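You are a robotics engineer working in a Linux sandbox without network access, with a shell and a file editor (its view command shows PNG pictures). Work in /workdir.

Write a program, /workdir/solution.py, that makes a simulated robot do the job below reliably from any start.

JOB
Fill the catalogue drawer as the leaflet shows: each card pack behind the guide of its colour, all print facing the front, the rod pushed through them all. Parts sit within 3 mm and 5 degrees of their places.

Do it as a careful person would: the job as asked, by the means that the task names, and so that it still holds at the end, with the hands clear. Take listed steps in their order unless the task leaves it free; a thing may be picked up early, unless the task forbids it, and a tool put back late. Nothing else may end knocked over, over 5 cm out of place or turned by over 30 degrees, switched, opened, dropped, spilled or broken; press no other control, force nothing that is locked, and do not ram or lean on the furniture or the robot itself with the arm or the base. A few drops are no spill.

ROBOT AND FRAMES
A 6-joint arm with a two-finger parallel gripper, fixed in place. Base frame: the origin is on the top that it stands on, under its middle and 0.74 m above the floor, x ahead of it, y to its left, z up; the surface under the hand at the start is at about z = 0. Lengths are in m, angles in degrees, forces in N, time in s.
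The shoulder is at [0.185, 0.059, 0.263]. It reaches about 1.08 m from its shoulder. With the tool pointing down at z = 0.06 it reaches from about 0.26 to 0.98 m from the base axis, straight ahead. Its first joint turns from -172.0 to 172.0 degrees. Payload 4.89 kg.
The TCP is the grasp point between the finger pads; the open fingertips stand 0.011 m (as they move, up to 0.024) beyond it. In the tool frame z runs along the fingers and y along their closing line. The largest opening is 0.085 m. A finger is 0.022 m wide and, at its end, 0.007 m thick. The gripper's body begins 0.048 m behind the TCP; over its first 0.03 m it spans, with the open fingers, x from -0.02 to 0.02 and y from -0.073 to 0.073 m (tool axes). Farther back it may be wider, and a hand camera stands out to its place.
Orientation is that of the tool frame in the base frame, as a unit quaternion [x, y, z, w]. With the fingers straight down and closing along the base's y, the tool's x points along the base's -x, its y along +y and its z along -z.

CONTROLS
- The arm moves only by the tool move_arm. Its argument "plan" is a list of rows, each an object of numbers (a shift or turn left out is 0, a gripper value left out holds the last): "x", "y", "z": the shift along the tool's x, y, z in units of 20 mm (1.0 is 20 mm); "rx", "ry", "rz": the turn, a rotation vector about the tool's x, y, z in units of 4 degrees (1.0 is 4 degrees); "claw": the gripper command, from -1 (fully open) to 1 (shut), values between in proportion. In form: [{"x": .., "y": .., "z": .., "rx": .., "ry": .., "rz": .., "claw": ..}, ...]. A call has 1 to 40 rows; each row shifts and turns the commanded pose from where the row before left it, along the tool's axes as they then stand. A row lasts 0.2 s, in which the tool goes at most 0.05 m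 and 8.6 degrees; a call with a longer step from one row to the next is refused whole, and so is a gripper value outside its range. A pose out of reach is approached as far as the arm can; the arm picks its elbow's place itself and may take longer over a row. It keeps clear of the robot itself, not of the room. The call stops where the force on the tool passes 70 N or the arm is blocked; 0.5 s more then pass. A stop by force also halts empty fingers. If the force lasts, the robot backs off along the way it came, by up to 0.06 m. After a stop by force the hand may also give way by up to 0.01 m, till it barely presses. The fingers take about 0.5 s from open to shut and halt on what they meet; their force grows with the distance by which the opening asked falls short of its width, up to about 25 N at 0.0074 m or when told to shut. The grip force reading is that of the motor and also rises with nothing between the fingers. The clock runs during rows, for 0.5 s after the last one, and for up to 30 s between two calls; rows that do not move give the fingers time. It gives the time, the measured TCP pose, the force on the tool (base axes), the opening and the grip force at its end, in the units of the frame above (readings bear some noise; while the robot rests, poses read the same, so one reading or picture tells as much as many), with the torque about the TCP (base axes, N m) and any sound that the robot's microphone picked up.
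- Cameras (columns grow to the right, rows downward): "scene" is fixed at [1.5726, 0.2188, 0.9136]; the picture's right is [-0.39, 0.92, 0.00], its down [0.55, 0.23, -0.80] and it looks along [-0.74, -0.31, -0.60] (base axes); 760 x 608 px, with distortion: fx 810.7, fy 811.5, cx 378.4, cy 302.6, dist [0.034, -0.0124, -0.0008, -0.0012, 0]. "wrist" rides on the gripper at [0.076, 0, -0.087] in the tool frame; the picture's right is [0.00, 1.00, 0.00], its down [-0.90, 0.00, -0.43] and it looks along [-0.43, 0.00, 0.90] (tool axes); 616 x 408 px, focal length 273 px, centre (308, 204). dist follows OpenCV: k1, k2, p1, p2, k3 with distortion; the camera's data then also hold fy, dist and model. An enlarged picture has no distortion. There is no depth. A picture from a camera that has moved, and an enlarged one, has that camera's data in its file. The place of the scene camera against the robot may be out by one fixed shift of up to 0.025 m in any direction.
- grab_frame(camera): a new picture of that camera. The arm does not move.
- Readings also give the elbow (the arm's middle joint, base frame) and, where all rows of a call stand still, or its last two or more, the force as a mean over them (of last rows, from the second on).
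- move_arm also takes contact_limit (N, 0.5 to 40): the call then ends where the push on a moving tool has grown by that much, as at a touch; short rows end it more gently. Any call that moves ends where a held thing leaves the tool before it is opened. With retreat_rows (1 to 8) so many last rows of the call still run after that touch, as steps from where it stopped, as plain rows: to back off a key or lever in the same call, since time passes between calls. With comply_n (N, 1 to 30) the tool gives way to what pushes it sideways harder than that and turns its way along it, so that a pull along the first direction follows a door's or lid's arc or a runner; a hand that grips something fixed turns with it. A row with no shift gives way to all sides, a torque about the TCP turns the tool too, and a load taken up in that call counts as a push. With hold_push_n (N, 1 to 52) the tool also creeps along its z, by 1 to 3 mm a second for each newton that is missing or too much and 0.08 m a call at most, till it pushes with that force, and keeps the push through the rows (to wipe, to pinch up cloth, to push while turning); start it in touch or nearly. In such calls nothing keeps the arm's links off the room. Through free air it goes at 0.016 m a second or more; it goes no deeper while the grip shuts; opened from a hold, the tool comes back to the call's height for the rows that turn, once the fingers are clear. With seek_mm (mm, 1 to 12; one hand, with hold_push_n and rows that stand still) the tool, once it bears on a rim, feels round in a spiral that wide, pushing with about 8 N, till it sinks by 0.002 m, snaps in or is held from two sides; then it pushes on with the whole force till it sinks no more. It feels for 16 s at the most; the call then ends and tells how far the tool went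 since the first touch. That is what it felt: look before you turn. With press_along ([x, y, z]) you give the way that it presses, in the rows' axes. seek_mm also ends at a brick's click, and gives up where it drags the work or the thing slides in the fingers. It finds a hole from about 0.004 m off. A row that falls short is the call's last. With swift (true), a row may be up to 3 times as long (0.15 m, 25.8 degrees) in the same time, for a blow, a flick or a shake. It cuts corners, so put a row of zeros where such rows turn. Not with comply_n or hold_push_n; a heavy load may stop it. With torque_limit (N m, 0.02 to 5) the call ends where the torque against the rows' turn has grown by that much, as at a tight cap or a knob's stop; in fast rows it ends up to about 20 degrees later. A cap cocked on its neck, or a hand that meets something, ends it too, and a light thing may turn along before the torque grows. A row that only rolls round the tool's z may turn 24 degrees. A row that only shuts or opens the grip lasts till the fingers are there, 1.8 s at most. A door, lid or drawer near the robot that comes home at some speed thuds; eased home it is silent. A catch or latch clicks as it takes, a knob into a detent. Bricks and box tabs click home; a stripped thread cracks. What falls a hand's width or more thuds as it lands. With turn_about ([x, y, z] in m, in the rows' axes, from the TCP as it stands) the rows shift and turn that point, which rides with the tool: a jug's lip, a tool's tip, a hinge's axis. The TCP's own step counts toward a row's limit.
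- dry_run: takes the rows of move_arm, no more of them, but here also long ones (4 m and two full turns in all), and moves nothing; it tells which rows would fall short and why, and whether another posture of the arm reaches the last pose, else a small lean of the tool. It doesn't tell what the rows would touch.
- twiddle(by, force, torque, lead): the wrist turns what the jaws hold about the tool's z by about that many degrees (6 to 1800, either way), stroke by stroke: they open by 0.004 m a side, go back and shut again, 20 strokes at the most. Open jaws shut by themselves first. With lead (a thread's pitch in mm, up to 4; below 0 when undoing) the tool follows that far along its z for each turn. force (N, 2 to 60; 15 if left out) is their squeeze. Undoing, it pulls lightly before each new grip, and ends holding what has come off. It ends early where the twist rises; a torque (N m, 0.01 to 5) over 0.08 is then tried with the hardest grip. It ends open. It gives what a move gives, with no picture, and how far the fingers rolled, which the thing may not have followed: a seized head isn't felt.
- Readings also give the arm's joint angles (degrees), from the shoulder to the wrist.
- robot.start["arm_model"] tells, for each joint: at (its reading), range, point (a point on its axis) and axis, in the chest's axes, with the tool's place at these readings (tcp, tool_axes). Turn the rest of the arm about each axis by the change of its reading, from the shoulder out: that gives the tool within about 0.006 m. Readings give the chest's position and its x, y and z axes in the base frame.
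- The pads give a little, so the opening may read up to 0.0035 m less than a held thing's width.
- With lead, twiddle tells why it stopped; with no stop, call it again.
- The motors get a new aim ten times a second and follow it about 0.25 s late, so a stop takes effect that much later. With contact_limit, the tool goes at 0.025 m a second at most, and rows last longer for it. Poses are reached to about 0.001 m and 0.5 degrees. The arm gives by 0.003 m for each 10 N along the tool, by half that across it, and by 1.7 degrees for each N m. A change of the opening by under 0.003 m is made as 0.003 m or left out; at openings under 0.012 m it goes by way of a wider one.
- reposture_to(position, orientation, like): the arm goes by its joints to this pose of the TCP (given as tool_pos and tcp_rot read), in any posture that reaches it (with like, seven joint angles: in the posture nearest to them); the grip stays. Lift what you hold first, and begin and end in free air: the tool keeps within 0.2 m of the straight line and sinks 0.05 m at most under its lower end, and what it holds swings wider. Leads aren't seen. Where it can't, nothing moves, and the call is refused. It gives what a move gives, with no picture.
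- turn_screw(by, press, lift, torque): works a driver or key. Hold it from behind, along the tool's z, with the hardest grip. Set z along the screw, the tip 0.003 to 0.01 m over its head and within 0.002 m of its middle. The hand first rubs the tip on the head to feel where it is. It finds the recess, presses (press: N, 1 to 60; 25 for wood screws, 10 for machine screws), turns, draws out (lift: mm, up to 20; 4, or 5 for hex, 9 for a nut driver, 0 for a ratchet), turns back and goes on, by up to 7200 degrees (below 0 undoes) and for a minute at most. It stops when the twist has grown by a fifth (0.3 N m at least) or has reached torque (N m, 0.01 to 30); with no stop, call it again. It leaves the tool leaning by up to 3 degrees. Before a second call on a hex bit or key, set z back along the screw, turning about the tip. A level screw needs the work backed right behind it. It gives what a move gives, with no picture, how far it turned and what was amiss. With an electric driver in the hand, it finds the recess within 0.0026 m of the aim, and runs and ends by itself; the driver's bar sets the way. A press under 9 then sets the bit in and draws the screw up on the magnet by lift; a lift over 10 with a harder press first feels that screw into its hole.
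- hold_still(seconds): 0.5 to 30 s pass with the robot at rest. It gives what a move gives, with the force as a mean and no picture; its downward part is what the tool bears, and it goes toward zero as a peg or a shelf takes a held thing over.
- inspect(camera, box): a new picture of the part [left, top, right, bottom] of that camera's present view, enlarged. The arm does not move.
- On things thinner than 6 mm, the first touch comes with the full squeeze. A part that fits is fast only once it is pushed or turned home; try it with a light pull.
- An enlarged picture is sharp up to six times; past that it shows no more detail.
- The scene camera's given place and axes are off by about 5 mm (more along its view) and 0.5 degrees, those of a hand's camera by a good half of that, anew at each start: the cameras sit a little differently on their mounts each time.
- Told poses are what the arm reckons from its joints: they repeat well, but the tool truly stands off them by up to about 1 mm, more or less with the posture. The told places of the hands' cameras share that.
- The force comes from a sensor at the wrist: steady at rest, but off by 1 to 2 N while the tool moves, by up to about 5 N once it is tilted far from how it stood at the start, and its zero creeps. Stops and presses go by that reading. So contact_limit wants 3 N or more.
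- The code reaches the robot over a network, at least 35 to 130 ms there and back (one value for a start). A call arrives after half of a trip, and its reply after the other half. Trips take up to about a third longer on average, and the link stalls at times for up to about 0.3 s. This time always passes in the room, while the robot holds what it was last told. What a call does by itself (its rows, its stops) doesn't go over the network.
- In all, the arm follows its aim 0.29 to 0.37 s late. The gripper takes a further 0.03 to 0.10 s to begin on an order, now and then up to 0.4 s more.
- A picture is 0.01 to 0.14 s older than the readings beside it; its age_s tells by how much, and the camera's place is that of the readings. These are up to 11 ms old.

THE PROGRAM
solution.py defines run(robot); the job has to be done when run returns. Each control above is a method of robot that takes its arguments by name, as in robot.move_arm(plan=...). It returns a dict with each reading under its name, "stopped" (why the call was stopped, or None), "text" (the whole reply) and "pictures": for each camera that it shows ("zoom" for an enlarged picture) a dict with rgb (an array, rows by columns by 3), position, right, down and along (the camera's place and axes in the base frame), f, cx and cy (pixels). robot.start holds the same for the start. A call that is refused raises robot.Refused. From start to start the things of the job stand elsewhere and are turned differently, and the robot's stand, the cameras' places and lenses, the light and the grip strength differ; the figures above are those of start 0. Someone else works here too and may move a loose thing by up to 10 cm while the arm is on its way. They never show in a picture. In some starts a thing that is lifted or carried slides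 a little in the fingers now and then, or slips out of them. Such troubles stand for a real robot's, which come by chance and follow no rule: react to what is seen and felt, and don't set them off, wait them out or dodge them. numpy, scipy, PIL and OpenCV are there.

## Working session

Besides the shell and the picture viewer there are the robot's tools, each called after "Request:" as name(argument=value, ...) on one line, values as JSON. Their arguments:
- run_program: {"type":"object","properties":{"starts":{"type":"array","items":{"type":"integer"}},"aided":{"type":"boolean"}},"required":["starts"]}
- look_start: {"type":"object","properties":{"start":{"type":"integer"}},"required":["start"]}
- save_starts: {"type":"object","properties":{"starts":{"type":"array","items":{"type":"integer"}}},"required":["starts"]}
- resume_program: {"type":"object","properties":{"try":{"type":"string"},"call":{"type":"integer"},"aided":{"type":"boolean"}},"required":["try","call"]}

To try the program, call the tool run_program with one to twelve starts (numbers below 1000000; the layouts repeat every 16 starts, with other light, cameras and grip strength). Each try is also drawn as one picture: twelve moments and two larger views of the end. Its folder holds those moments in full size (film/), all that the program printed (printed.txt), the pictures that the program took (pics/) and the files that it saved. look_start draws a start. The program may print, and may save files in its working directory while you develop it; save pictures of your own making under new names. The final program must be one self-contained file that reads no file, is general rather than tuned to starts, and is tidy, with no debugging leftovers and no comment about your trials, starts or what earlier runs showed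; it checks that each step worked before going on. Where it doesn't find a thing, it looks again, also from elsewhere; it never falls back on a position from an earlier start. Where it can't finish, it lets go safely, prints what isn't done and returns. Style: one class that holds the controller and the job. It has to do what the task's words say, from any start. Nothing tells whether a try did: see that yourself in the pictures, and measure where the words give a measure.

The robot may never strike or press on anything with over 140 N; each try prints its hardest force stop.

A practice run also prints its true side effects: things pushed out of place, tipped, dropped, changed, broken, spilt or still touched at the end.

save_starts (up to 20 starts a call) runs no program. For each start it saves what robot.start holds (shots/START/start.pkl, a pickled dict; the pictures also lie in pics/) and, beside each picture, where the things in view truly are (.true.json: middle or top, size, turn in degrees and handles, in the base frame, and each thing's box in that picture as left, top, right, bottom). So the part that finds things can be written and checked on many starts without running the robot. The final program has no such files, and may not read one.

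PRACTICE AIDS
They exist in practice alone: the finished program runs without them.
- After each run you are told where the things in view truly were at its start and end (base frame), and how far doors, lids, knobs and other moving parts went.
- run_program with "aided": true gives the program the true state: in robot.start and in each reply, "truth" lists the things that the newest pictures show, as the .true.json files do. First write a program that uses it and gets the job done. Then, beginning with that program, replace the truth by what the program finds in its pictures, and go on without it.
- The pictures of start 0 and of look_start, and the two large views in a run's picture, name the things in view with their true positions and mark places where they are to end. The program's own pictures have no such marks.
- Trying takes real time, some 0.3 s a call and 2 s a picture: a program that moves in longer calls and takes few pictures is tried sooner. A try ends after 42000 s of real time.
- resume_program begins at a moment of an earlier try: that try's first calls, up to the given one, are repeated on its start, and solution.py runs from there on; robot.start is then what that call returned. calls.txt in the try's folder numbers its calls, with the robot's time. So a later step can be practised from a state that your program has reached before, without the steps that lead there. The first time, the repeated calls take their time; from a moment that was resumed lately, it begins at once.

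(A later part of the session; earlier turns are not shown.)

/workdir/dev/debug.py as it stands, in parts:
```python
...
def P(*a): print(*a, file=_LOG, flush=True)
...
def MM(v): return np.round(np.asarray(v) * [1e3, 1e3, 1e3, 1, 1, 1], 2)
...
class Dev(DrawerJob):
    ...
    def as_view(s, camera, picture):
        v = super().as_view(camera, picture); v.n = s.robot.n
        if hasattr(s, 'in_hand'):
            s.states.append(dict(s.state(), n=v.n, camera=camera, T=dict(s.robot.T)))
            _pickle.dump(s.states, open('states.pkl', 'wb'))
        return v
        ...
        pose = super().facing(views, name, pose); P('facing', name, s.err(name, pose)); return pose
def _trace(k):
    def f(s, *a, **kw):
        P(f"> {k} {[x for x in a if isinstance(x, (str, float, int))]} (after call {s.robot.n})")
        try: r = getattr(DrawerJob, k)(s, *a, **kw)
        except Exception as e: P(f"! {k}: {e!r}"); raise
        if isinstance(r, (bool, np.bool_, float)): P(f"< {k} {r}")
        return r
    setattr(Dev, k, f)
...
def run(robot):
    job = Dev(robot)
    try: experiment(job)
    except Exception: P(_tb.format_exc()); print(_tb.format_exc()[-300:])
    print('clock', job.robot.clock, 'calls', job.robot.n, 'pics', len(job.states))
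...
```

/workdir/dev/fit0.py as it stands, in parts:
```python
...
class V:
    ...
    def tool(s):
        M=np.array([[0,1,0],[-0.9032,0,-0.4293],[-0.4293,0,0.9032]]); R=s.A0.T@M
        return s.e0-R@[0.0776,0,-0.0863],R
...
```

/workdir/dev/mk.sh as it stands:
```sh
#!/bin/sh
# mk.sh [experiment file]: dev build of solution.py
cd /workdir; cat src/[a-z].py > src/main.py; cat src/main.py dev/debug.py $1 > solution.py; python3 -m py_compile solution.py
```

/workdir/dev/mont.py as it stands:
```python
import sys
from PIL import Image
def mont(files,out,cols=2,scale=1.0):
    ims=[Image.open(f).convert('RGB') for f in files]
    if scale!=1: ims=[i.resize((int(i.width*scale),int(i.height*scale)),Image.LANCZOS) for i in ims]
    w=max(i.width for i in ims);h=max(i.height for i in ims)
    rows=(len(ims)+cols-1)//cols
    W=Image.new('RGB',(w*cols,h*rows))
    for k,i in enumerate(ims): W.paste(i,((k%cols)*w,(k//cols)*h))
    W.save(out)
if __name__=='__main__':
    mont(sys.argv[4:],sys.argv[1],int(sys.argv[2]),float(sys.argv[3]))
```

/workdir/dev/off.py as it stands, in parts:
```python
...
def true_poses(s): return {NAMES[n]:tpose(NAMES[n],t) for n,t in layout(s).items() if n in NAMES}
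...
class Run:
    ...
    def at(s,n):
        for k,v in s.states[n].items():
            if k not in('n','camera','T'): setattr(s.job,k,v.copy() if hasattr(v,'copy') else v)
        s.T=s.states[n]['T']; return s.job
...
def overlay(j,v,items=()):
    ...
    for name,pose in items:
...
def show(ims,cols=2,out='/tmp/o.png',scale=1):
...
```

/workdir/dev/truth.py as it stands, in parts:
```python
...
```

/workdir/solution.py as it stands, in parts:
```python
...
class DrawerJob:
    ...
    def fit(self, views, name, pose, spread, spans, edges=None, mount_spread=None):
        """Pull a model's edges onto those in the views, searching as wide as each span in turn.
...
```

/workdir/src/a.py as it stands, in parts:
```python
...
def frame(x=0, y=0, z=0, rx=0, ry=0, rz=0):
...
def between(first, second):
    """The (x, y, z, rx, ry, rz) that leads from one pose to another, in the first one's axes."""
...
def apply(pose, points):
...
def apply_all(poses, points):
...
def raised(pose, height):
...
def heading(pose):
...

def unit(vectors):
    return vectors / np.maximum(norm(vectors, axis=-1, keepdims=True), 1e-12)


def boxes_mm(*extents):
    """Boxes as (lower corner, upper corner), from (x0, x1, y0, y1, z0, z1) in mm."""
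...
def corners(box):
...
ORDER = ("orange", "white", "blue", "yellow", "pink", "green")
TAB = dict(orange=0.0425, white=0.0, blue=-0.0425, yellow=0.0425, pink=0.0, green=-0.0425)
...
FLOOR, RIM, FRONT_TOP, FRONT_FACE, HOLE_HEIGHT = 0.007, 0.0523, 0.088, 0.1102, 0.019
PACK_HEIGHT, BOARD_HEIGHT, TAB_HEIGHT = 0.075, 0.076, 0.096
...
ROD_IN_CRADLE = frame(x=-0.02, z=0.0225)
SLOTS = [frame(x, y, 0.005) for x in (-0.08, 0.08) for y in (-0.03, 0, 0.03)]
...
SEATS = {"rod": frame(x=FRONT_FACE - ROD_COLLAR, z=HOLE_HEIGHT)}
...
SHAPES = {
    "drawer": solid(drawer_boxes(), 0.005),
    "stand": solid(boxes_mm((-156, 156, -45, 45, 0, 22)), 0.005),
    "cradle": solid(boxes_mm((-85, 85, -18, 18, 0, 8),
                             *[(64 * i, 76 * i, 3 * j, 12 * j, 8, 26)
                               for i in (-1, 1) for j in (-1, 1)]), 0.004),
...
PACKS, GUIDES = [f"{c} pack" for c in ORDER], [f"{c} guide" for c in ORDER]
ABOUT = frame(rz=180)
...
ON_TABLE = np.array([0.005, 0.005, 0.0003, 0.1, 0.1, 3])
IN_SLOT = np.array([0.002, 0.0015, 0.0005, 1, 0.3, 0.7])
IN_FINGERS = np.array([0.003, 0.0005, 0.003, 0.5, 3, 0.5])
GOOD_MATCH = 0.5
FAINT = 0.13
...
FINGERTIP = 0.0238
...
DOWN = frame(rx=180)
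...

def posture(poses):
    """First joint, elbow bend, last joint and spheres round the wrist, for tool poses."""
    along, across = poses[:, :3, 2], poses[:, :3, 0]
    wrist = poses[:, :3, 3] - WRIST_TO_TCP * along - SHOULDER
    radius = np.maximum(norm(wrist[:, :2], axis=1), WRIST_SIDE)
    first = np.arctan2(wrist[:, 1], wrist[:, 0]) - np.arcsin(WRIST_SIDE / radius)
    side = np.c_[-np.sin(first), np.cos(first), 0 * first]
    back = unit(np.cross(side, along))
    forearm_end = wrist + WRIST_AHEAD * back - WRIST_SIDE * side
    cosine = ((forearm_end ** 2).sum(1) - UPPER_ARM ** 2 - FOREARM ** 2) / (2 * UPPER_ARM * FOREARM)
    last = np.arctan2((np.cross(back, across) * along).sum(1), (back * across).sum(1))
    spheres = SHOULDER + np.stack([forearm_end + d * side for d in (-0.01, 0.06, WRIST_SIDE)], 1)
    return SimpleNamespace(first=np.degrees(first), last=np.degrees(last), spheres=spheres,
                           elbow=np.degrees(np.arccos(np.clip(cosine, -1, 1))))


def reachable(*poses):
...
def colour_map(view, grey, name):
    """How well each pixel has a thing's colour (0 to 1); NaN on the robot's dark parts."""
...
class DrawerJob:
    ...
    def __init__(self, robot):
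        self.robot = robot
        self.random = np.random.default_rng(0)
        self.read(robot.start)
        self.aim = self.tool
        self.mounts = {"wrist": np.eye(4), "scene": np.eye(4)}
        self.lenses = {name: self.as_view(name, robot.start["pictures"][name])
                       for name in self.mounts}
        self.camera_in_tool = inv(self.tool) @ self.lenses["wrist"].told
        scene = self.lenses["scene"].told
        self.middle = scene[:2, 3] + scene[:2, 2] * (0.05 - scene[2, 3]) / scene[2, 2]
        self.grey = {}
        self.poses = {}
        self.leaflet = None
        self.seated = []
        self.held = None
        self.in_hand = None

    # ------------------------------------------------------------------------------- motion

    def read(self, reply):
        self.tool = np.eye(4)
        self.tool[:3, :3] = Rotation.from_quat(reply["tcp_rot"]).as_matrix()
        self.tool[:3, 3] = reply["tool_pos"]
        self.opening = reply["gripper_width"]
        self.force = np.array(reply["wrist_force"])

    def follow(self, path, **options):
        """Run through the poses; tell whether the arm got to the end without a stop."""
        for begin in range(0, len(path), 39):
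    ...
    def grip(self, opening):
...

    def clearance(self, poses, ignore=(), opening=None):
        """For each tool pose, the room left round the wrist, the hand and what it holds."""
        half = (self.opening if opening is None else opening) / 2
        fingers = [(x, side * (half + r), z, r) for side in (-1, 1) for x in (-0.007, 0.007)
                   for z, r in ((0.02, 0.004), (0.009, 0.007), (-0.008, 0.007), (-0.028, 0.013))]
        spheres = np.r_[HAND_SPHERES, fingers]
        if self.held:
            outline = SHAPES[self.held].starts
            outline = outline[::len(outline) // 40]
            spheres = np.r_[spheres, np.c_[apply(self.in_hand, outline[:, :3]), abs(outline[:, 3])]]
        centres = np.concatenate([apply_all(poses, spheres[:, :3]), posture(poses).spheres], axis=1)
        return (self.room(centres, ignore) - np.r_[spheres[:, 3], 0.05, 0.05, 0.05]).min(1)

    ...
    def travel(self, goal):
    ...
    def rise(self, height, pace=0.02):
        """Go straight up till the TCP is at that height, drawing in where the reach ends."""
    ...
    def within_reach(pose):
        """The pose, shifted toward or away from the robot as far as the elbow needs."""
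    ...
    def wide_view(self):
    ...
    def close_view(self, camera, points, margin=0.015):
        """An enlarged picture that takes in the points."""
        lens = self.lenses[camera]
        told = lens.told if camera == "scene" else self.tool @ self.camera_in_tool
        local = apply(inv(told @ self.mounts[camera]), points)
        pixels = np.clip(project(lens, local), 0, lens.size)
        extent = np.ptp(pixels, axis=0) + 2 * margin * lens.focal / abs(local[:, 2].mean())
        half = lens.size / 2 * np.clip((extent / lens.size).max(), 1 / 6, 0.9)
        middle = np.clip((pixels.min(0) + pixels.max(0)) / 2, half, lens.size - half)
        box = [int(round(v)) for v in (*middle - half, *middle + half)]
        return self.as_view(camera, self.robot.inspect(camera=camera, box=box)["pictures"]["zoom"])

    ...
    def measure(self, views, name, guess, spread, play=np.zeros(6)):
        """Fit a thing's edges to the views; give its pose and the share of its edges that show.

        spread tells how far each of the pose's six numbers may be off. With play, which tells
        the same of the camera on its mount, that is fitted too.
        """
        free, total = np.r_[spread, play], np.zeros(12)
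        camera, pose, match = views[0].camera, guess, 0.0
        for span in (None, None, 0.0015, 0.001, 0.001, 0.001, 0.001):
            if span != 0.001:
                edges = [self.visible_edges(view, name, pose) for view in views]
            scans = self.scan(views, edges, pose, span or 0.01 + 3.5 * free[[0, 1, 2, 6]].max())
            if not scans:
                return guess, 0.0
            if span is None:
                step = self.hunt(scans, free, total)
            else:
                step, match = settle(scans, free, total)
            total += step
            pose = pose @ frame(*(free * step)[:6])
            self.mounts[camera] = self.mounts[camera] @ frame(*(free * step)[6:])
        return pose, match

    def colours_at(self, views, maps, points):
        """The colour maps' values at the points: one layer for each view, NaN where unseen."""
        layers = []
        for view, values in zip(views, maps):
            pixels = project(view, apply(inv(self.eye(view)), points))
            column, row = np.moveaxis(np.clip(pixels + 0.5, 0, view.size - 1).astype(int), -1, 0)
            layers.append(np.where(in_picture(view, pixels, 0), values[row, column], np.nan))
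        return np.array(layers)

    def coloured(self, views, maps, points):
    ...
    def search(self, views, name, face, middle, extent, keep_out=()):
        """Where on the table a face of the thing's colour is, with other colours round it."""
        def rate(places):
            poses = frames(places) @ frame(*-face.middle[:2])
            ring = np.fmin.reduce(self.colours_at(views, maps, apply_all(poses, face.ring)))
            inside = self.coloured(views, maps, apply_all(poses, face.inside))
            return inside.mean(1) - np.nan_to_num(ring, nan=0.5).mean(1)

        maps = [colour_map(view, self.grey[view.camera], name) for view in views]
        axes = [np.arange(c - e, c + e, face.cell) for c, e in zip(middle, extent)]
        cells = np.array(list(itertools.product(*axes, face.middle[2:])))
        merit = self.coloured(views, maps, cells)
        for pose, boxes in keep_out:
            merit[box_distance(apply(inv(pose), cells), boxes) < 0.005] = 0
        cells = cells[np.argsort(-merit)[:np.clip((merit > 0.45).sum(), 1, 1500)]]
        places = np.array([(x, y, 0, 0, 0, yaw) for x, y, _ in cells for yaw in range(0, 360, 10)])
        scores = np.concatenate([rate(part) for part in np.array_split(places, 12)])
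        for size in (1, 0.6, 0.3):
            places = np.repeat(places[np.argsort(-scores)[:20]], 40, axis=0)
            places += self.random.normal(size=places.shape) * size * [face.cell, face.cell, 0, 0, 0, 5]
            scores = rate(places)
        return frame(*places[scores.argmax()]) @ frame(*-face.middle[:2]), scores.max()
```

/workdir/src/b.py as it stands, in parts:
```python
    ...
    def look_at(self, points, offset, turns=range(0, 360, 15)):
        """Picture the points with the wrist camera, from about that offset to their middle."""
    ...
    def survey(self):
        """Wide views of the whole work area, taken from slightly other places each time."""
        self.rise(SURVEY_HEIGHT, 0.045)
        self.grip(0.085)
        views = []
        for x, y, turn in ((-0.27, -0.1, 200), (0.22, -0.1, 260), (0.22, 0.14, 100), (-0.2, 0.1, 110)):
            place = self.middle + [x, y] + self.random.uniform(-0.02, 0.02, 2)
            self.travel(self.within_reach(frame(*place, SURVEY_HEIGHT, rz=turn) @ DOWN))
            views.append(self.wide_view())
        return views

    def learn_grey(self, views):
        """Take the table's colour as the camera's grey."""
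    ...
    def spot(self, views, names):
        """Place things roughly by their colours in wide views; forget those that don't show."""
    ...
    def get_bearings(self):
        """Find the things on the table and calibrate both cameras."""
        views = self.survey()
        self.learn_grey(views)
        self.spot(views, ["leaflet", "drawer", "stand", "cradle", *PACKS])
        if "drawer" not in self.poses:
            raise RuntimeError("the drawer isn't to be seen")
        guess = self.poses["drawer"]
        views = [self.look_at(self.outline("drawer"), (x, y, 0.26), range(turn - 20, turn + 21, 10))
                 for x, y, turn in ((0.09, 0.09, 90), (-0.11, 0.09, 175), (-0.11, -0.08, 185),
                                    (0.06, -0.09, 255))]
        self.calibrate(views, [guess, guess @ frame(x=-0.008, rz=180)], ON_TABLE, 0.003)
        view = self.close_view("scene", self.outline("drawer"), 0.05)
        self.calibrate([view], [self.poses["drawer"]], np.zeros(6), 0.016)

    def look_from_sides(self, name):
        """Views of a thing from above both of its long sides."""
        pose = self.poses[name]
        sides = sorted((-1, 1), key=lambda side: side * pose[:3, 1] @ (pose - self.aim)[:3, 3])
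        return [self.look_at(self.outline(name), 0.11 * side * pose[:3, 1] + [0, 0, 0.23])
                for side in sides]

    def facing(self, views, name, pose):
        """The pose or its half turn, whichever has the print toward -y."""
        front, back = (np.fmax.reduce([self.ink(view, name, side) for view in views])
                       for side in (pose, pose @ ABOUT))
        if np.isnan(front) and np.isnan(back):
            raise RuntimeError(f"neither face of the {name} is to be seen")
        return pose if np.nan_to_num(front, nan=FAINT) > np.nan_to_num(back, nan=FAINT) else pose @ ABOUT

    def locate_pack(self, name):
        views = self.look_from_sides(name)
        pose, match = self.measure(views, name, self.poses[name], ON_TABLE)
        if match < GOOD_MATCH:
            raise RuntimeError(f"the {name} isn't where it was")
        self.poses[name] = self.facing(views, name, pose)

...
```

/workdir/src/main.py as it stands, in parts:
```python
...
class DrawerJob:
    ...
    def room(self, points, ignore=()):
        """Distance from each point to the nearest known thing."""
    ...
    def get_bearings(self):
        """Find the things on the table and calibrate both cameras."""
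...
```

```bash
cd /workdir && python3 - <<'E'
s=open('src/a.py').read()
s=s.replace("for span in (None, None, 0.0015,","for span in (None, None, None, 0.0015,")
s=s.replace('''def unit(vectors):''','''def level(pose):
    """The pose of a thing that stands on the table, without the errors in height and tilt."""
    return frame(*pose[:2, 3], rz=heading(pose))


def unit(vectors):''')
s=s.replace('''        self.force = np.array(reply["wrist_force"])
''','''        self.force = np.array(reply["wrist_force"])
        if self.held:
            self.poses[self.held] = self.tool @ self.in_hand
''')
s=s.replace('''        self.held = None
        self.in_hand = None

''','''
''')
s=s.replace('''        self.read(robot.start)
''','''        self.held = None
        self.in_hand = None
        self.read(robot.start)
''')
s=s.replace('''def posture(poses):''','''def pinch(x, z, tilt=0, turn=0):
    """The tool's pose, in a thing's frame, with the fingertips on both its faces at (x, z)."""
    return frame(x, 0, z, ry=tilt) @ frame(rz=turn) @ DOWN @ frame(z=-FINGERTIP)


def posture(poses):''')
s=s.replace("GOOD_MATCH = 0.5","GOOD_MATCH = 0.6")
open('src/a.py','w').write(s)
s=open('src/b.py').read()
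a=s.index('    def locate_pack')
s=s[:a]+'''    def refit(self, views, name, spread, *guesses):
        """Measure a thing from each guess, and keep the best pose if it is a good fit."""
        fits = [self.measure(views, name, guess, spread) for guess in guesses]
        if max(match for _, match in fits) < 0.8:
            fits += [self.measure(views, name, guess, 2 * spread) for guess in guesses]
        pose, match = max(fits, key=lambda fit: fit[1])
        if match > GOOD_MATCH:
            self.poses[name] = pose
        return match > GOOD_MATCH

    def locate_pack(self, name):
        views = self.look_from_sides(name)
        if not self.refit(views, name, ON_TABLE, level(self.poses[name])):
            raise RuntimeError(f"the {name} isn't where it was")
        self.poses[name] = self.facing(views, name, self.poses[name])

    def locate_guides(self):
        views = self.look_from_sides("stand")
        if not self.refit(views, "stand", ON_TABLE, level(self.poses["stand"])):
            raise RuntimeError("the stand isn't where it was")
        stand = level(self.poses["stand"])
        band = [(x, 0, z) for x in np.linspace(-0.06, 0.06, 13) for z in (0.06, 0.066, 0.072)]
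        points = apply_all(stand @ np.array(SLOTS), band)
        scores = np.array([self.coloured(views, [colour_map(view, self.grey["wrist"], name)
                                                 for view in views], points).mean(1)
                           for name in GUIDES])
        for row, slot in zip(*linear_sum_assignment(-scores)):
            self.poses[GUIDES[row]] = stand @ SLOTS[slot]
        for name in GUIDES:
            self.refit(views, name, IN_SLOT, self.poses[name], self.poses[name] @ ABOUT)
        for name in GUIDES:
            self.poses[name] = self.facing(views, name, self.poses[name])

    def locate_rod(self):
        self.poses.pop("rod", None)
        cradle = level(self.poses["cradle"])
        points = apply(cradle, corners(boxes_mm((-150, 150, -20, 20, 0, 30))[0]))
        views = [self.look_at(points, 0.07 * side * cradle[:3, 1] + [0, 0, 0.24]) for side in (-1, 1)]
        self.refit(views, "cradle", ON_TABLE, cradle)
        cradle = level(self.poses["cradle"])
        self.refit(views, "rod", IN_SLOT * [1, 1, 1, 0, 1, 1], cradle @ ROD_IN_CRADLE, cradle @ ABOUT @ ROD_IN_CRADLE)
'''
open('src/b.py','w').write(s)
E
cat > src/c.py <<'E'

    # ------------------------------------------------------------------------------ handling

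    def release_height(self, name, grasp):
        """How far over its seat a part is when the fingertips come down to the guide behind it."""
        if name not in PACKS[1:]:
            return 0.0
        tips = apply(grasp, [(-0.011, 0, FINGERTIP), (0.011, 0, FINGERTIP)])
        return BOARD_HEIGHT + 0.0018 - tips[:, 2].min()

    def fits_drawer(self, name, grasp):
        """Whether a part that is held like this can be set into its seat."""
        seat = self.poses["drawer"] @ SEATS[name] @ grasp
        poses = np.array([raised(seat, self.release_height(name, grasp) + z) for z in (0, 0.01, 0.11)])
        opening = np.ptp(SHAPES[name].bounds[:, 1]) + 0.005
        return reachable(*poses) and self.clearance(poses, [name], opening, bare=True).min() > 0.0008

    def can_take(self, name, grasp, opening):
        poses = np.array([raised(self.poses[name] @ grasp, z) for z in (0, 0.01, 0.02)])
        return reachable(*poses) and self.clearance(poses, [name], opening).min() > 0.002

    def choose_grasp(self, name):
        if name in PACKS:
            places, height = np.linspace(-0.05, 0.05, 41), PACK_HEIGHT - 0.012
        else:
            places, height = [TAB[name.split()[0]]], TAB_HEIGHT - 0.013
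        opening = np.ptp(SHAPES[name].bounds[:, 1]) + 0.01
        options = [(20 * abs(x) + abs(tilt) / 15, pinch(x, height, tilt, turn))
                   for x in places for tilt in range(-35, 36, 5) for turn in (0, 180)]
        for _, grasp in sorted(options, key=lambda option: option[0]):
            if self.can_take(name, grasp, opening) and self.fits_drawer(name, grasp):
                return grasp
        raise RuntimeError(f"there is no way to grip the {name}")

    def pick(self, name, grasp, width, spread):
        self.grip(width + 0.01)
        self.travel(self.within_reach(raised(self.poses[name] @ grasp, 0.04)))
        if not self.refit([self.close_view("wrist", self.outline(name))], name, spread, self.poses[name]):
            raise RuntimeError(f"the {name} isn't where it was")
        goal = self.poses[name] @ grasp
        if not self.feel([(raised(goal, 0.02), 0.01), (goal, 0.005)]):
            raise RuntimeError(f"the fingers met something beside the {name}")
        self.grip(0)
        if not width - 0.004 < self.opening < width + 0.002:
            raise RuntimeError(f"the fingers missed the {name}")
        self.held, self.in_hand = name, inv(grasp)
        self.rise(self.tool[2, 3] + 0.025, 0.008)
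        self.rise(self.tool[2, 3] + 0.1)

    def over_seat(self, height, forward=0.0):
        """The tool pose that puts the held part that far above and ahead of its seat."""
        return self.poses["drawer"] @ frame(x=forward, z=height) @ SEATS[self.held] @ inv(self.in_hand)

    def check_hold(self):
        """Measure the drawer, and how the held part sits in the fingers."""
        part, drawer = self.outline(self.held), self.outline("drawer")
        views = [self.close_view("wrist", drawer), self.close_view("scene", np.r_[part, drawer]),
                 self.close_view("wrist", part)]
        if not self.refit(views[:2], "drawer", ON_TABLE / 2, level(self.poses["drawer"])):
            raise RuntimeError("the drawer isn't where it was")
        if not self.refit(views[1:], self.held, IN_FINGERS, self.poses[self.held]):
            raise RuntimeError(f"the {self.held} doesn't sit in the fingers as it should")
        self.in_hand = inv(self.tool) @ self.poses[self.held]

    def close_in(self, *goals):
        """Go from goal to goal, each time making up for how far the arm stands off its aim."""
        for goal in goals:
            self.aim = self.tool
            if not self.feel([(goal, 0.004)]):
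                return False
        return True

    def lower_pack(self):
        name, rim = self.held, RIM - FLOOR
        self.travel(self.over_seat(0.108, 0.003))
        self.check_hold()
        self.feel([(self.over_seat(0.102, 0.003), 0.005), (self.over_seat(0.07, 0.003), 0.008),
                   (self.over_seat(rim + 0.012, 0.001), 0.005)])
        self.check_hold()
        self.close_in(self.over_seat(rim + 0.004, 0.0005))
        self.feel([(self.over_seat(rim - 0.004, 0.0005), 0.002),
                   (self.over_seat(self.release_height(name, inv(self.in_hand)), 0.0005), 0.004)])
        self.release()

    def lower_guide(self):
        rim = RIM - FLOOR
        self.travel(self.over_seat(0.108))
        self.check_hold()
        self.feel([(self.over_seat(0.09, 0.0007), 0.008), (self.over_seat(rim + 0.012), 0.005)])
        self.check_hold()
        self.close_in(*[self.over_seat(rim + z) for z in (0.007, 0.004, 0.0015)])
        self.feel([(self.over_seat(rim - 0.004), 0.001)])
        self.check_hold()
        self.feel([(self.over_seat(0.0005), 0.004)])
        self.release()

    def release(self):
        name, self.held = self.held, None
        self.grip(np.ptp(SHAPES[name].bounds[:, 1]) + 0.005)
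        self.rise(self.tool[2, 3] + 0.03, 0.01)
        self.rise(0.2)

    def in_place(self, name):
        views = [self.close_view(camera, self.outline("drawer")) for camera in ("wrist", "scene")]
        self.poses[name] = self.poses["drawer"] @ SEATS[name]
        self.refit(views, "drawer", ON_TABLE / 2, level(self.poses["drawer"]))
        seat = self.poses["drawer"] @ SEATS[name]
        self.refit(views, name, np.array([0.001, 0.0015, 0.002, 1, 1, 1]), seat)
        return between(seat, self.poses[name])
E
python3 - <<'E'
s=open('/workdir/src/a.py').read()
s=s.replace("def clearance(self, poses, ignore=(), opening=None):","def clearance(self, poses, ignore=(), opening=None, bare=False):").replace('''        if self.held:
            outline = SHAPES''','''        if self.held and not bare:
            outline = SHAPES''')
open('/workdir/src/a.py','w').write(s)
s=open('/workdir/dev/debug.py').read()
s=s.replace("hasattr(s, 'in_hand')","hasattr(s, 'seated')")
s=s.replace('''def _trace(k):''','''    def check_hold(s, *a):
        r = super().check_hold(*a)
        P('HOLD', s.held, 'tool in part', MM(between(DOWN if s.in_hand[0, 0] > 0 else ABOUT @ DOWN, inv(s.in_hand))), 'vs seat', MM(between(s.poses['drawer'] @ SEATS[s.held], s.poses[s.held])))
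        return r
    def feel(s, *a, **k):
        r = super().feel(*a, **k)
        if s.held: P('    feel', r, 'vs seat', MM(between(s.poses['drawer'] @ SEATS[s.held], s.poses[s.held])))
        return r
def _trace(k):''')
open('/workdir/dev/debug.py','w').write(s)
E
cat > /tmp/t.py <<'E'
import sys,time; sys.path.insert(0,'/workdir/dev')
from off import *
r=Run('007_start0'); j=r.at(16)
for s in range(16):
    T=true_poses(s); j.leaflet=T.pop('leaflet'); j.poses=T; out=[]; t=time.time()
    for c in ORDER:
        for n in (c+' pack',c+' guide'):
            try:
                g=j.choose_grasp(n); tip=apply(g,(0,0,FINGERTIP)); tl=np.degrees(np.arcsin(g[0,2]))
                if 'pack' in n or abs(tl)>1: out.append(f"{n[:2]}{n.split()[1][0]} {tip[0]*1e3:.0f}/{tl:.0f}")
            except RuntimeError: out.append(n.upper()+' NONE')
            j.poses[n]=j.poses['drawer']@SEATS[n]
    print(s,out,round(time.time()-t,1))
E
python3 /tmp/t.py
```

```text
0 ['orp 0/0', 'whp 0/0', 'blp 42/0', 'yep 0/0', 'pip 0/0', 'GREEN PACK NONE'] 1.9Traceback (most recent call last):
  File "/tmp/t.py", line 5, in <module>
    T=true_poses(s); j.leaflet=T.pop('leaflet'); j.poses=T; out=[]; t=time.time()
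                               ~~~~~^^^^^^^^^^^
KeyError: 'leaflet'
```

```bash
cd /workdir && sed -i 's/((0.02, 0.004), (0.009/((0.0202, 0.0036), (0.009/' src/a.py && sed -i 's/bounds\[:, 1\]) + 0.005/bounds[:, 1]) + 0.004/' src/c.py && sed -i "s/T.pop('leaflet')/T.pop('leaflet',None)/" /tmp/t.py && python3 /tmp/t.py
```

```text
0 ['orp 0/0', 'whp 0/0', 'blp 42/0', 'yep 0/0', 'pip 0/0', 'grp -38/0'] 0.4
1 ['orp 0/0', 'whp 0/0', 'blp -38/0', 'yep 0/0', 'pip 0/0', 'grp -38/0'] 0.5
2 ['orp 0/0', 'whp 0/0', 'whg 0/5', 'blp 38/0', 'yep 0/0', 'pip 0/0', 'grp -38/0'] 0.4
3 ['orp 0/0', 'whp 0/0', 'whg 0/20', 'blp -38/0', 'blg -42/10', 'yep 0/0', 'pip 0/0', 'grp -38/0', 'GREEN GUIDE NONE'] 0.6
4 ['orp 0/0', 'whp 0/0', 'blp -38/0', 'yep 0/0', 'pip 0/0', 'grp -38/0'] 0.5
5 ['orp 0/0', 'whp 0/0', 'blp 42/-5', 'yep 0/0', 'pip 0/0', 'grp -38/0'] 0.5
6 ['orp 0/0', 'whp 0/0', 'whg 0/15', 'blp 38/0', 'yep 0/0', 'pip 0/0', 'grp -38/0'] 0.5
7 ['orp 0/0', 'whp 0/0', 'blp 38/0', 'yep 0/0', 'pip 0/0', 'grp -38/0'] 0.5
8 ['orp 0/0', 'whp 0/0', 'whg 0/25', 'blp 38/0', 'blg -42/15', 'yep 0/0', 'pip 0/0', 'grp -38/0', 'GREEN GUIDE NONE'] 0.6
9 ['orp 0/0', 'whp 0/0', 'blp 42/-20', 'yep 0/0', 'pip 0/0', 'grp -38/0'] 0.5
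10 ['orp 0/0', 'whp 0/0', 'blp 38/0', 'yep 0/0', 'pip 0/0', 'grp -38/0'] 0.4
11 ['orp 0/0', 'whp 0/0', 'blp 38/0', 'yep 0/0', 'pip 0/0', 'grp -38/0'] 0.5
12 ['orp 0/0', 'whp 0/0', 'blp 45/0', 'yep 0/0', 'pip 0/0', 'grp -38/0'] 0.4
13 ['orp 0/0', 'whp 0/0', 'blp 38/0', 'yep 0/0', 'pip 0/0', 'grp -38/0'] 0.4
14 ['orp 0/0', 'whp 0/0', 'whg 0/10', 'blp 50/0', 'blg -42/5', 'yep 0/0', 'pip 0/0', 'grp -38/0', 'grg -42/5'] 0.4
15 ['orp 0/0', 'whp 0/0', 'blp -38/0', 'yep 0/0', 'pip 0/0', 'grp -38/0'] 0.4
```

```bash
cd /workdir && cat > /tmp/t2.py <<'E'
import sys,time; sys.path.insert(0,'/workdir/dev')
from off import *
r=Run('007_start0'); j=r.at(16)
for s in (2,3,6,8,14):
    T=true_poses(s); j.leaflet=T.pop('leaflet',None); j.poses=T
    for n in ('white guide','blue guide','green guide'):
        o=[]
        for turn in (0,180):
            p=T[n]@pinch(TAB[n.split()[0]],0.083,0,turn); q=posture(p[None])
            o.append((q.elbow.round(),q.last.round(),(j.clearance(p[None],[n],0.013)*1e3).round()))
        print(s,n,p[:3,3].round(3),q.first.round(),o,(j.room(q.spheres[0])*1e3-50).round())
E
python3 /tmp/t2.py | sed 's/array//g'; python3 dev/mont.py /tmp/o.png 2 0.9 shots/8/pics/000_scene.png shots/3/pics/000_scene.png
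```

```text
2 white guide [ 0.08 -0.33  0.11] [-111.] [(([150.]), ([-109.]), ([-9.])), (([150.]), ([71.]), ([-9.]))] [ -9.  56. 128.]
2 blue guide [ 0.12 -0.27  0.11] [-105.] [(([157.]), ([-103.]), ([8.])), (([157.]), ([77.]), ([8.]))] [ 23.  90. 116.]
2 green guide [ 0.12 -0.3   0.11] [-104.] [(([153.]), ([-102.]), ([8.])), (([153.]), ([78.]), ([8.]))] [ 19.  86. 128.]
3 white guide [ 0.02 -0.35  0.11] [-119.] [(([145.]), ([-123.]), ([-48.])), (([145.]), ([57.]), ([-48.]))] [-48.  21.  94.]
3 blue guide [ 0.06 -0.29  0.11] [-118.] [(([155.]), ([-122.]), ([-12.])), (([155.]), ([58.]), ([-12.]))] [-12.  50. 115.]
3 green guide [ 0.06 -0.32  0.11] [-114.] [(([150.]), ([-118.]), ([-19.])), (([150.]), ([62.]), ([-19.]))] [-19.  45. 115.]
6 white guide [ 0.05 -0.31  0.11] [-118.] [(([152.]), ([-103.]), ([-22.])), (([152.]), ([77.]), ([-22.]))] [-22.  40. 107.]
6 blue guide [ 0.11 -0.26  0.11] [-110.] [(([158.]), ([-95.]), ([8.])), (([158.]), ([85.]), ([8.]))] [ 19.  82. 114.]
6 green guide [ 0.1  -0.29  0.11] [-110.] [(([154.]), ([-95.]), ([7.])), (([154.]), ([85.]), ([7.]))] [  7.  73. 126.]
8 white guide [ 0.   -0.36  0.11] [-120.] [(([144.]), ([-123.]), ([-47.])), (([144.]), ([57.]), ([-47.]))] [-47.  14.  87.]
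8 blue guide [ 0.04 -0.3   0.11] [-120.] [(([153.]), ([-123.]), ([-22.])), (([153.]), ([57.]), ([-22.]))] [-22.  39. 103.]
8 green guide [ 0.04 -0.33  0.11] [-117.] [(([149.]), ([-120.]), ([-29.])), (([149.]), ([60.]), ([-29.]))] [-29.  34. 105.]
14 white guide [ 0.03 -0.38  0.11] [-116.] [(([142.]), ([-107.]), ([-23.])), (([142.]), ([73.]), ([-23.]))] [-23.  36. 108.]
14 blue guide [ 0.08 -0.33  0.11] [-111.] [(([150.]), ([-102.]), ([-10.])), (([150.]), ([78.]), ([-10.]))] [-10.  56. 127.]
14 green guide [ 0.07 -0.35  0.11] [-110.] [(([145.]), ([-101.]), ([-14.])), (([145.]), ([79.]), ([-14.]))] [-14.  56. 129.]
```

View /tmp/o.png

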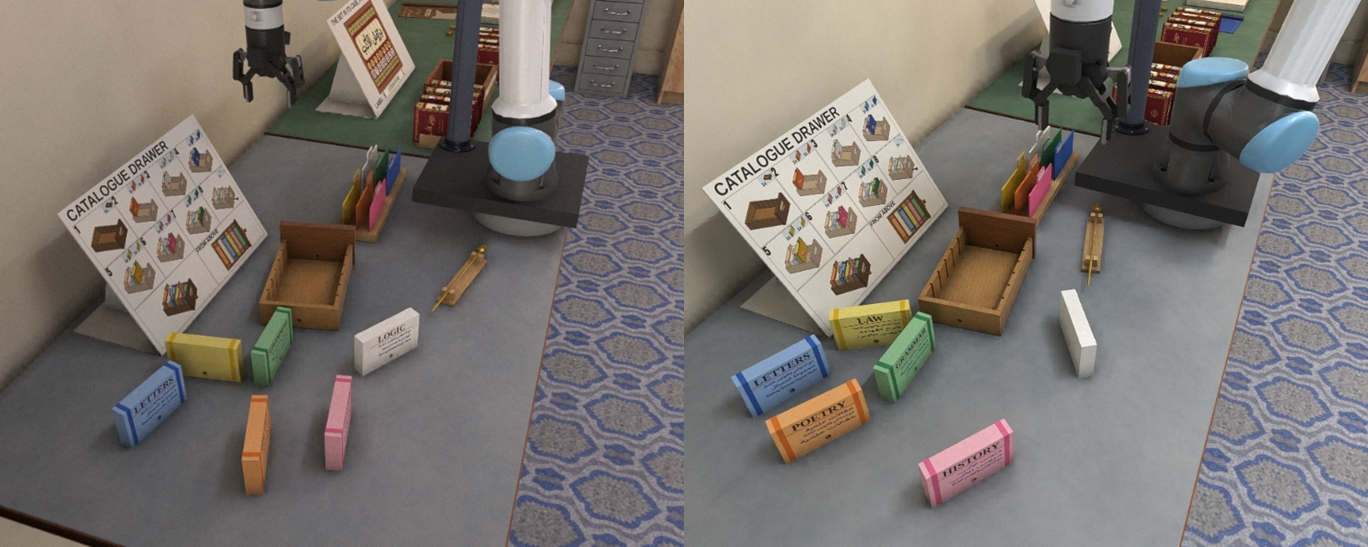

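```bash
cd /workdir && python3 - <<'E'
s=open('src/c.py').read()
a=s.index('        if name in PACKS:\n            places'); b=s.index('        for _, grasp in sorted')
s=s[:a]+'''        if name in PACKS:
            places = [(20 * abs(x), x, PACK_HEIGHT - 0.012) for x in np.linspace(-0.05, 0.05, 41)]
        else:
            places = [(cost, TAB[name.split()[0]], TAB_HEIGHT - depth)
                      for cost, depth in enumerate((0.016, 0.013, 0.01))]
        opening = np.ptp(SHAPES[name].bounds[:, 1]) + 0.01
        options = [(cost + abs(tilt) / 15, pinch(x, z, tilt, turn))
                   for cost, x, z in places for tilt in range(-35, 36, 5) for turn in (0, 180)]
'''+s[b:]
open('src/c.py','w').write(s)
E
python3 /tmp/t.py | sed -n '4p;9p'
cat > dev/x2.py <<'E'
def experiment(job):
    job.get_bearings()
    job.locate_guides()
    for c in ORDER:
        n=c+" pack"
        job.locate_pack(n); g=job.choose_grasp(n); P('GRASP',apply(g,(0,0,FINGERTIP))*1e3,g[:3,2],g[0,0])
        job.pick(n,g,0.024,ON_TABLE/2); job.lower_pack(); P('PLACED',n,MM(job.in_place(n)))
        n=c+" guide"
        g=job.choose_grasp(n); P('GRASP',apply(g,(0,0,FINGERTIP))*1e3,g[:3,2],g[0,0])
        job.pick(n,g,0.003,IN_SLOT); job.lower_guide(); P('PLACED',n,MM(job.in_place(n)))
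E
dev/mk.sh dev/x2.py
```

```text
3 ['orp 0/0', 'whp 0/0', 'whg 0/20', 'blp -38/0', 'blg -42/10', 'yep 0/0', 'pip 0/0', 'grp -38/0', 'grg -42/10'] 0.6
8 ['orp 0/0', 'whp 0/0', 'whg 0/25', 'blp 38/0', 'blg -42/15', 'yep 0/0', 'pip 0/0', 'grp -38/0', 'grg -42/15'] 0.6
```

Request:
run_program(starts=[8], aided=true)

```text
start 8: the program ran to its end; ended at 38 s after 23 calls; force stops 0; side effects: none; picture: runs/008_start8/film.png
truly, at the start (base frame, m): catalogue drawer middle [0.434, -0.346, 0.044], turned -168.0 degrees; green card pack middle [0.65, -0.328, 0.038], turned -177.0 degrees; green guide board middle [0.002, -0.33, 0.053], turned -177.0 degrees; pink card pack middle [0.776, -0.162, 0.038], turned -168.0 degrees; pink guide board middle [0.16, -0.291, 0.053], turned -177.0 degrees; yellow card pack middle [0.712, -0.427, 0.038], turned -81.0 degrees; yellow guide board middle [0.163, -0.351, 0.053], turned -177.0 degrees; blue card pack middle [0.835, -0.456, 0.038], turned 167.0 degrees; blue guide board middle [0.0, -0.3, 0.053], turned -177.0 degrees; white card pack middle [0.574, -0.146, 0.038], turned 146.0 degrees; white guide board middle [0.003, -0.36, 0.053], turned -177.0 degrees; orange card pack middle [0.856, -0.263, 0.038], turned -161.0 degrees; orange guide board middle [0.161, -0.321, 0.053], turned -177.0 degrees; brass drawer rod middle [0.332, -0.07, 0.022], turned 168.0 degrees; leaflet middle [0.489, -0.61, 0.133], turned 178.0 degrees; slotted stand middle [0.082, -0.325, 0.011], turned -177.0 degrees
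truly, at the end (base frame, m): catalogue drawer middle [0.434, -0.346, 0.044], turned -168.0 degrees; green card pack middle [0.65, -0.328, 0.038], turned -177.0 degrees; green guide board middle [0.002, -0.33, 0.053], turned -177.0 degrees; pink card pack middle [0.776, -0.162, 0.038], turned -168.0 degrees; pink guide board middle [0.16, -0.291, 0.053], turned -177.0 degrees; yellow card pack middle [0.712, -0.427, 0.038], turned -81.0 degrees; yellow guide board middle [0.163, -0.351, 0.053], turned -177.0 degrees; blue card pack middle [0.835, -0.456, 0.038], turned 167.0 degrees; blue guide board middle [0.0, -0.3, 0.053], turned -177.0 degrees; white card pack middle [0.574, -0.146, 0.038], turned 146.0 degrees; white guide board middle [0.003, -0.36, 0.053], turned -177.0 degrees; orange card pack middle [0.856, -0.263, 0.038], turned -161.0 degrees; orange guide board middle [0.161, -0.321, 0.053], turned -177.0 degrees; brass drawer rod middle [0.332, -0.07, 0.022], turned 168.0 degrees; slotted stand middle [0.082, -0.325, 0.011], turned -177.0 degrees; rod cradle middle [0.313, -0.065, 0.013], turned 168.0 degrees
~~~~~~~~~~~~~~~~~^^
  File "solution.py", line 956, in f
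    try: r = getattr(DrawerJob, k)(s, *a, **kw)
             ~~~~~~~~~~~~~~~~~~~~~^^^^^^^^^^^^^
  File "solution.py", line 755, in locate_guides
    raise RuntimeError("the stand isn't where it was")
RuntimeError: the stand isn't where it was

clock 38.4 calls 23 pics 11
```

```bash
cd /workdir && grep -v '^  #' runs/008_start8/log.txt | grep -E 'stand|calib|leaf' | cut -c1-170; cat > /tmp/t2.py <<'E'
import sys,time; sys.path.insert(0,'/workdir/dev')
from off import *
r=Run('008_start8'); j=r.at(23)
show([overlay(j,v,[('stand',j.poses['stand'])]) for v in r.views(4,6,8,10,21,23)],3,scale=0.8)
E
python3 /tmp/t2.py
```

```text
search leaflet score 0.45 at [ 506.62 -562.78    0.  ] ERR [17.6 47.2  0. ] yaw -159.7 tilt 0 cpu 0.1
search stand score 0.95 at [  69.21 -320.26    0.  ] ERR [-12.8   4.7   0. ] yaw 177.4 tilt 0 cpu 0.2
calibrate wrist pics [12, 14, 16, 18] mount [-0.83  2.46  1.62  0.3  -0.    0.2 ] ERR [0.7 0.1 0. ] yaw -0.4 tilt 0 cpu 3.3
calibrate scene pics [19] mount [ 0.93  0.27 -1.98  0.05 -0.53  0.27] ERR [0.7 0.1 0. ] yaw -0.4 tilt 0 cpu 0.7
measure stand pics [21, 23] match 0.50 moved [ 6.37 -5.51  0.18  0.03 -0.03  2.85] ERR [-6.4 -0.7  0.2] yaw -179.8 tilt 0 cpu 0.1
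measure stand pics [21, 23] match 0.53 moved [12.24 -5.25  0.25  0.07 -0.04  2.82] ERR [-0.5 -0.5  0.2] yaw -179.8 tilt 0 cpu 0.2
! locate_guides: RuntimeError("the stand isn't where it was")
    raise RuntimeError("the stand isn't where it was")
RuntimeError: the stand isn't where it was
```

View /tmp/o.png

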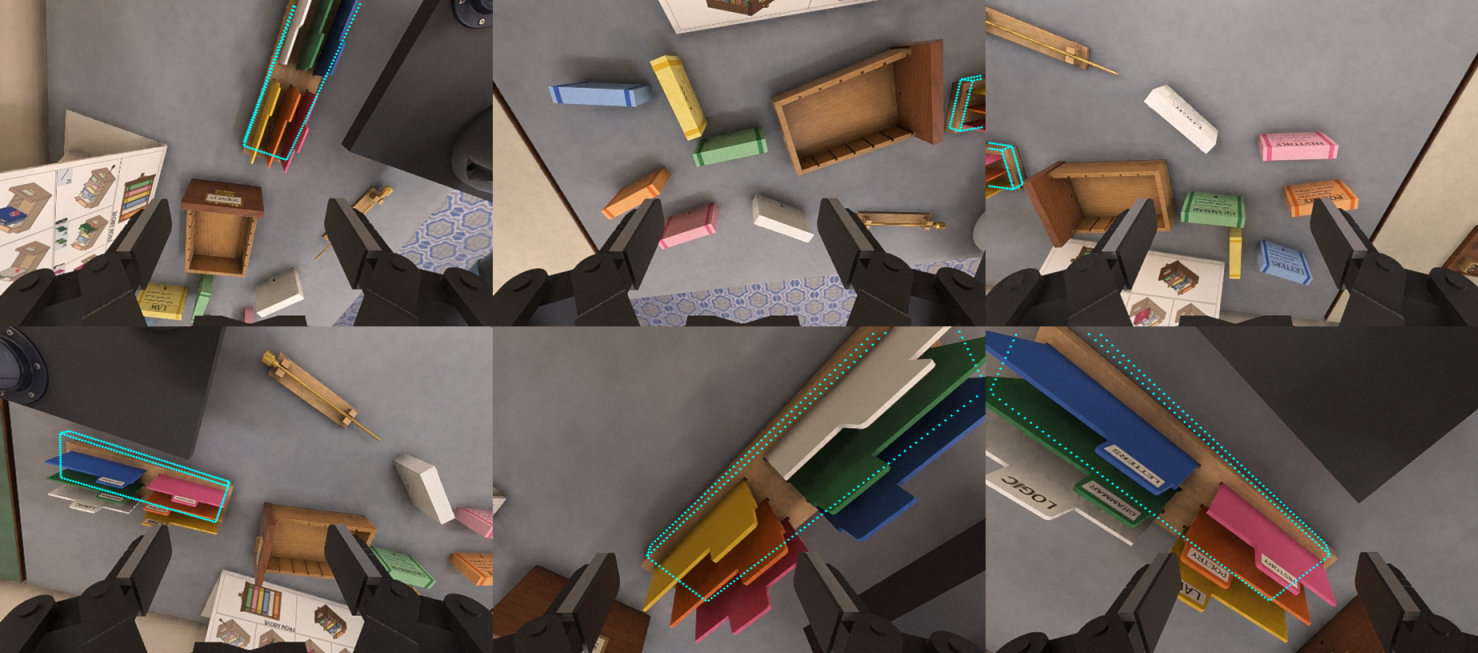

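```bash
cd /workdir && python3 - <<'E'
s=open('src/b.py').read()
s=s.replace('''            views.append(self.wide_view())
        return views
''','''            views.append(self.wide_view())
        return views + [self.close_view("scene", np.array([[*self.middle, 0.05]]), 1)]
''')
s=s.replace('''        self.learn_grey(views)
        self.spot(views, ["leaflet", "drawer", "stand", "cradle", *PACKS])
''','''        self.learn_grey(overview[:-1])
        self.learn_grey(overview[-1:])
        self.spot(overview[:-1], ["drawer"])
''').replace('''        views = self.survey()
        self.learn''','''        overview = self.survey()
        self.learn''')
s=s.replace('''np.zeros(6), 0.016)
''','''np.zeros(6), 0.016)
        self.spot(overview, ["leaflet", "stand", "cradle", *PACKS])
''')
a=s.index('    def look_from_sides'); b=s.index('    def facing')
s=s[:a]+'''    def look_from_sides(self, pose, bounds, height):
        """Views of a box from above both of its long sides, the nearer one first."""
        aside = 0.45 * height * pose[:3, 1] * np.sign(pose[:3, 1] @ (self.aim - pose)[:3, 3])
        return [self.look_at(apply(pose, corners(bounds)), offset + [0, 0, height])
                for offset in (aside, -aside)]

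'''+s[b:]
a=s.index('    def locate_pack'); b=s.index('    def locate_rod')
s=s[:a]+'''    def locate_pack(self, name):
        views = self.look_from_sides(self.poses[name], SHAPES[name].bounds, 0.23)
        if not self.refit(views, name, ON_TABLE, level(self.poses[name])):
            raise RuntimeError(f"the {name} isn't where it was")
        self.poses[name] = self.facing(views, name, self.poses[name])

    def sort_guides(self, views):
        """Tell by colour which slot of the stand each waiting guide is in; give those found."""
        names = [name for name in GUIDES if name not in self.seated]
        slots = level(self.poses["stand"]) @ np.array(SLOTS)
        band = [(x, 0, z) for x in np.linspace(-0.06, 0.06, 13) for z in (0.06, 0.066, 0.072)]
        scores = np.array([self.coloured(views, self.colour_maps(views, name),
                                         apply_all(slots, band)).mean(1) for name in names])
        for row, slot in zip(*linear_sum_assignment(-scores)):
            self.poses[names[row]] = slots[slot]
            if scores[row, slot] < 0.1:
                del self.poses[names[row]]
        return [name for name in names if name in self.poses]

    def locate_guides(self):
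        filled = SHAPES["stand"].bounds + [[0, 0, 0], [0, 0, 0.08]]
        views = self.look_from_sides(self.poses["stand"], filled, 0.28)
        self.sort_guides(views)
        if not self.refit(views, "stand", 1.5 * ON_TABLE, level(self.poses["stand"])):
            raise RuntimeError("the stand isn't where it was")
        names = self.sort_guides(views)
        for name in names:
            self.refit(views, name, IN_SLOT, self.poses[name], self.poses[name] @ ABOUT)
        for name in names:
            if TAB[name.split()[0]] == 0:
                self.poses[name] = self.facing(views, name, self.poses[name])

'''+s[b:]
open('src/b.py','w').write(s)
s=open('src/a.py').read()
s=s.replace('''    def colours_at(self''','''    def colour_maps(self, views, name):
        return [colour_map(view, self.grey[view.camera], name) for view in views]

    def colours_at(self''').replace('''        maps = [colour_map(view, self.grey[view.camera], name) for view in views]
''','''        maps = self.colour_maps(views, name)
''').replace("1 / 6, 0.9)","1 / 6, 0.98)")
open('src/a.py','w').write(s)
E
sed -i 's/print(_tb.format_exc()\[-300:\])/print(_tb.format_exc()[-100:])/' dev/debug.py
dev/mk.sh dev/x2.py
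```

```text
(no output)
```

Request:
run_program(starts=[8], aided=true)

```text
start 8: the program ran to its end; ended at 220 s after 147 calls; force stops 0; side effects: cd pack3 is still touched; picture: runs/009_start8/film.png
truly, at the start (base frame, m): catalogue drawer middle [0.434, -0.346, 0.044], turned -168.0 degrees; green card pack middle [0.65, -0.328, 0.038], turned -177.0 degrees; green guide board middle [0.002, -0.33, 0.053], turned -177.0 degrees; pink card pack middle [0.776, -0.162, 0.038], turned -168.0 degrees; pink guide board middle [0.16, -0.291, 0.053], turned -177.0 degrees; yellow card pack middle [0.712, -0.427, 0.038], turned -81.0 degrees; yellow guide board middle [0.163, -0.351, 0.053], turned -177.0 degrees; blue card pack middle [0.835, -0.456, 0.038], turned 167.0 degrees; blue guide board middle [0.0, -0.3, 0.053], turned -177.0 degrees; white card pack middle [0.574, -0.146, 0.038], turned 146.0 degrees; white guide board middle [0.003, -0.36, 0.053], turned -177.0 degrees; orange card pack middle [0.856, -0.263, 0.038], turned -161.0 degrees; orange guide board middle [0.161, -0.321, 0.053], turned -177.0 degrees; brass drawer rod middle [0.332, -0.07, 0.022], turned 168.0 degrees; leaflet middle [0.489, -0.61, 0.133], turned 178.0 degrees; slotted stand middle [0.082, -0.325, 0.011], turned -177.0 degrees
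truly, at the end (base frame, m): catalogue drawer middle [0.383, -0.344, 0.044], turned -174.0 degrees; green card pack middle [0.65, -0.328, 0.038], turned -177.0 degrees; green guide board middle [0.002, -0.33, 0.053], turned -177.0 degrees; pink card pack middle [0.776, -0.162, 0.038], turned -168.0 degrees; pink guide board middle [0.16, -0.291, 0.053], turned -177.0 degrees; yellow card pack middle [0.712, -0.427, 0.038], turned -81.0 degrees; yellow guide board middle [0.163, -0.351, 0.053], turned -177.0 degrees; blue card pack middle [0.462, -0.341, 0.15], turned -79.0 degrees; blue guide board middle [0.0, -0.3, 0.053], turned -177.0 degrees; white card pack middle [0.441, -0.337, 0.044], turned -83.0 degrees; white guide board middle [0.426, -0.34, 0.054], turned -83.0 degrees; orange card pack middle [0.478, -0.334, 0.044], turned -84.0 degrees; orange guide board middle [0.454, -0.331, 0.074], turned -87.0 degrees; brass drawer rod middle [0.332, -0.07, 0.022], turned 168.0 degrees; leaflet middle [0.489, -0.61, 0.133], turned 178.0 degrees; rod cradle middle [0.313, -0.065, 0.013], turned 168.0 degrees
    raise RuntimeError("the drawer isn't where it was")
RuntimeError: the drawer isn't where it was

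clock 219.3 calls 147 pics 64
```

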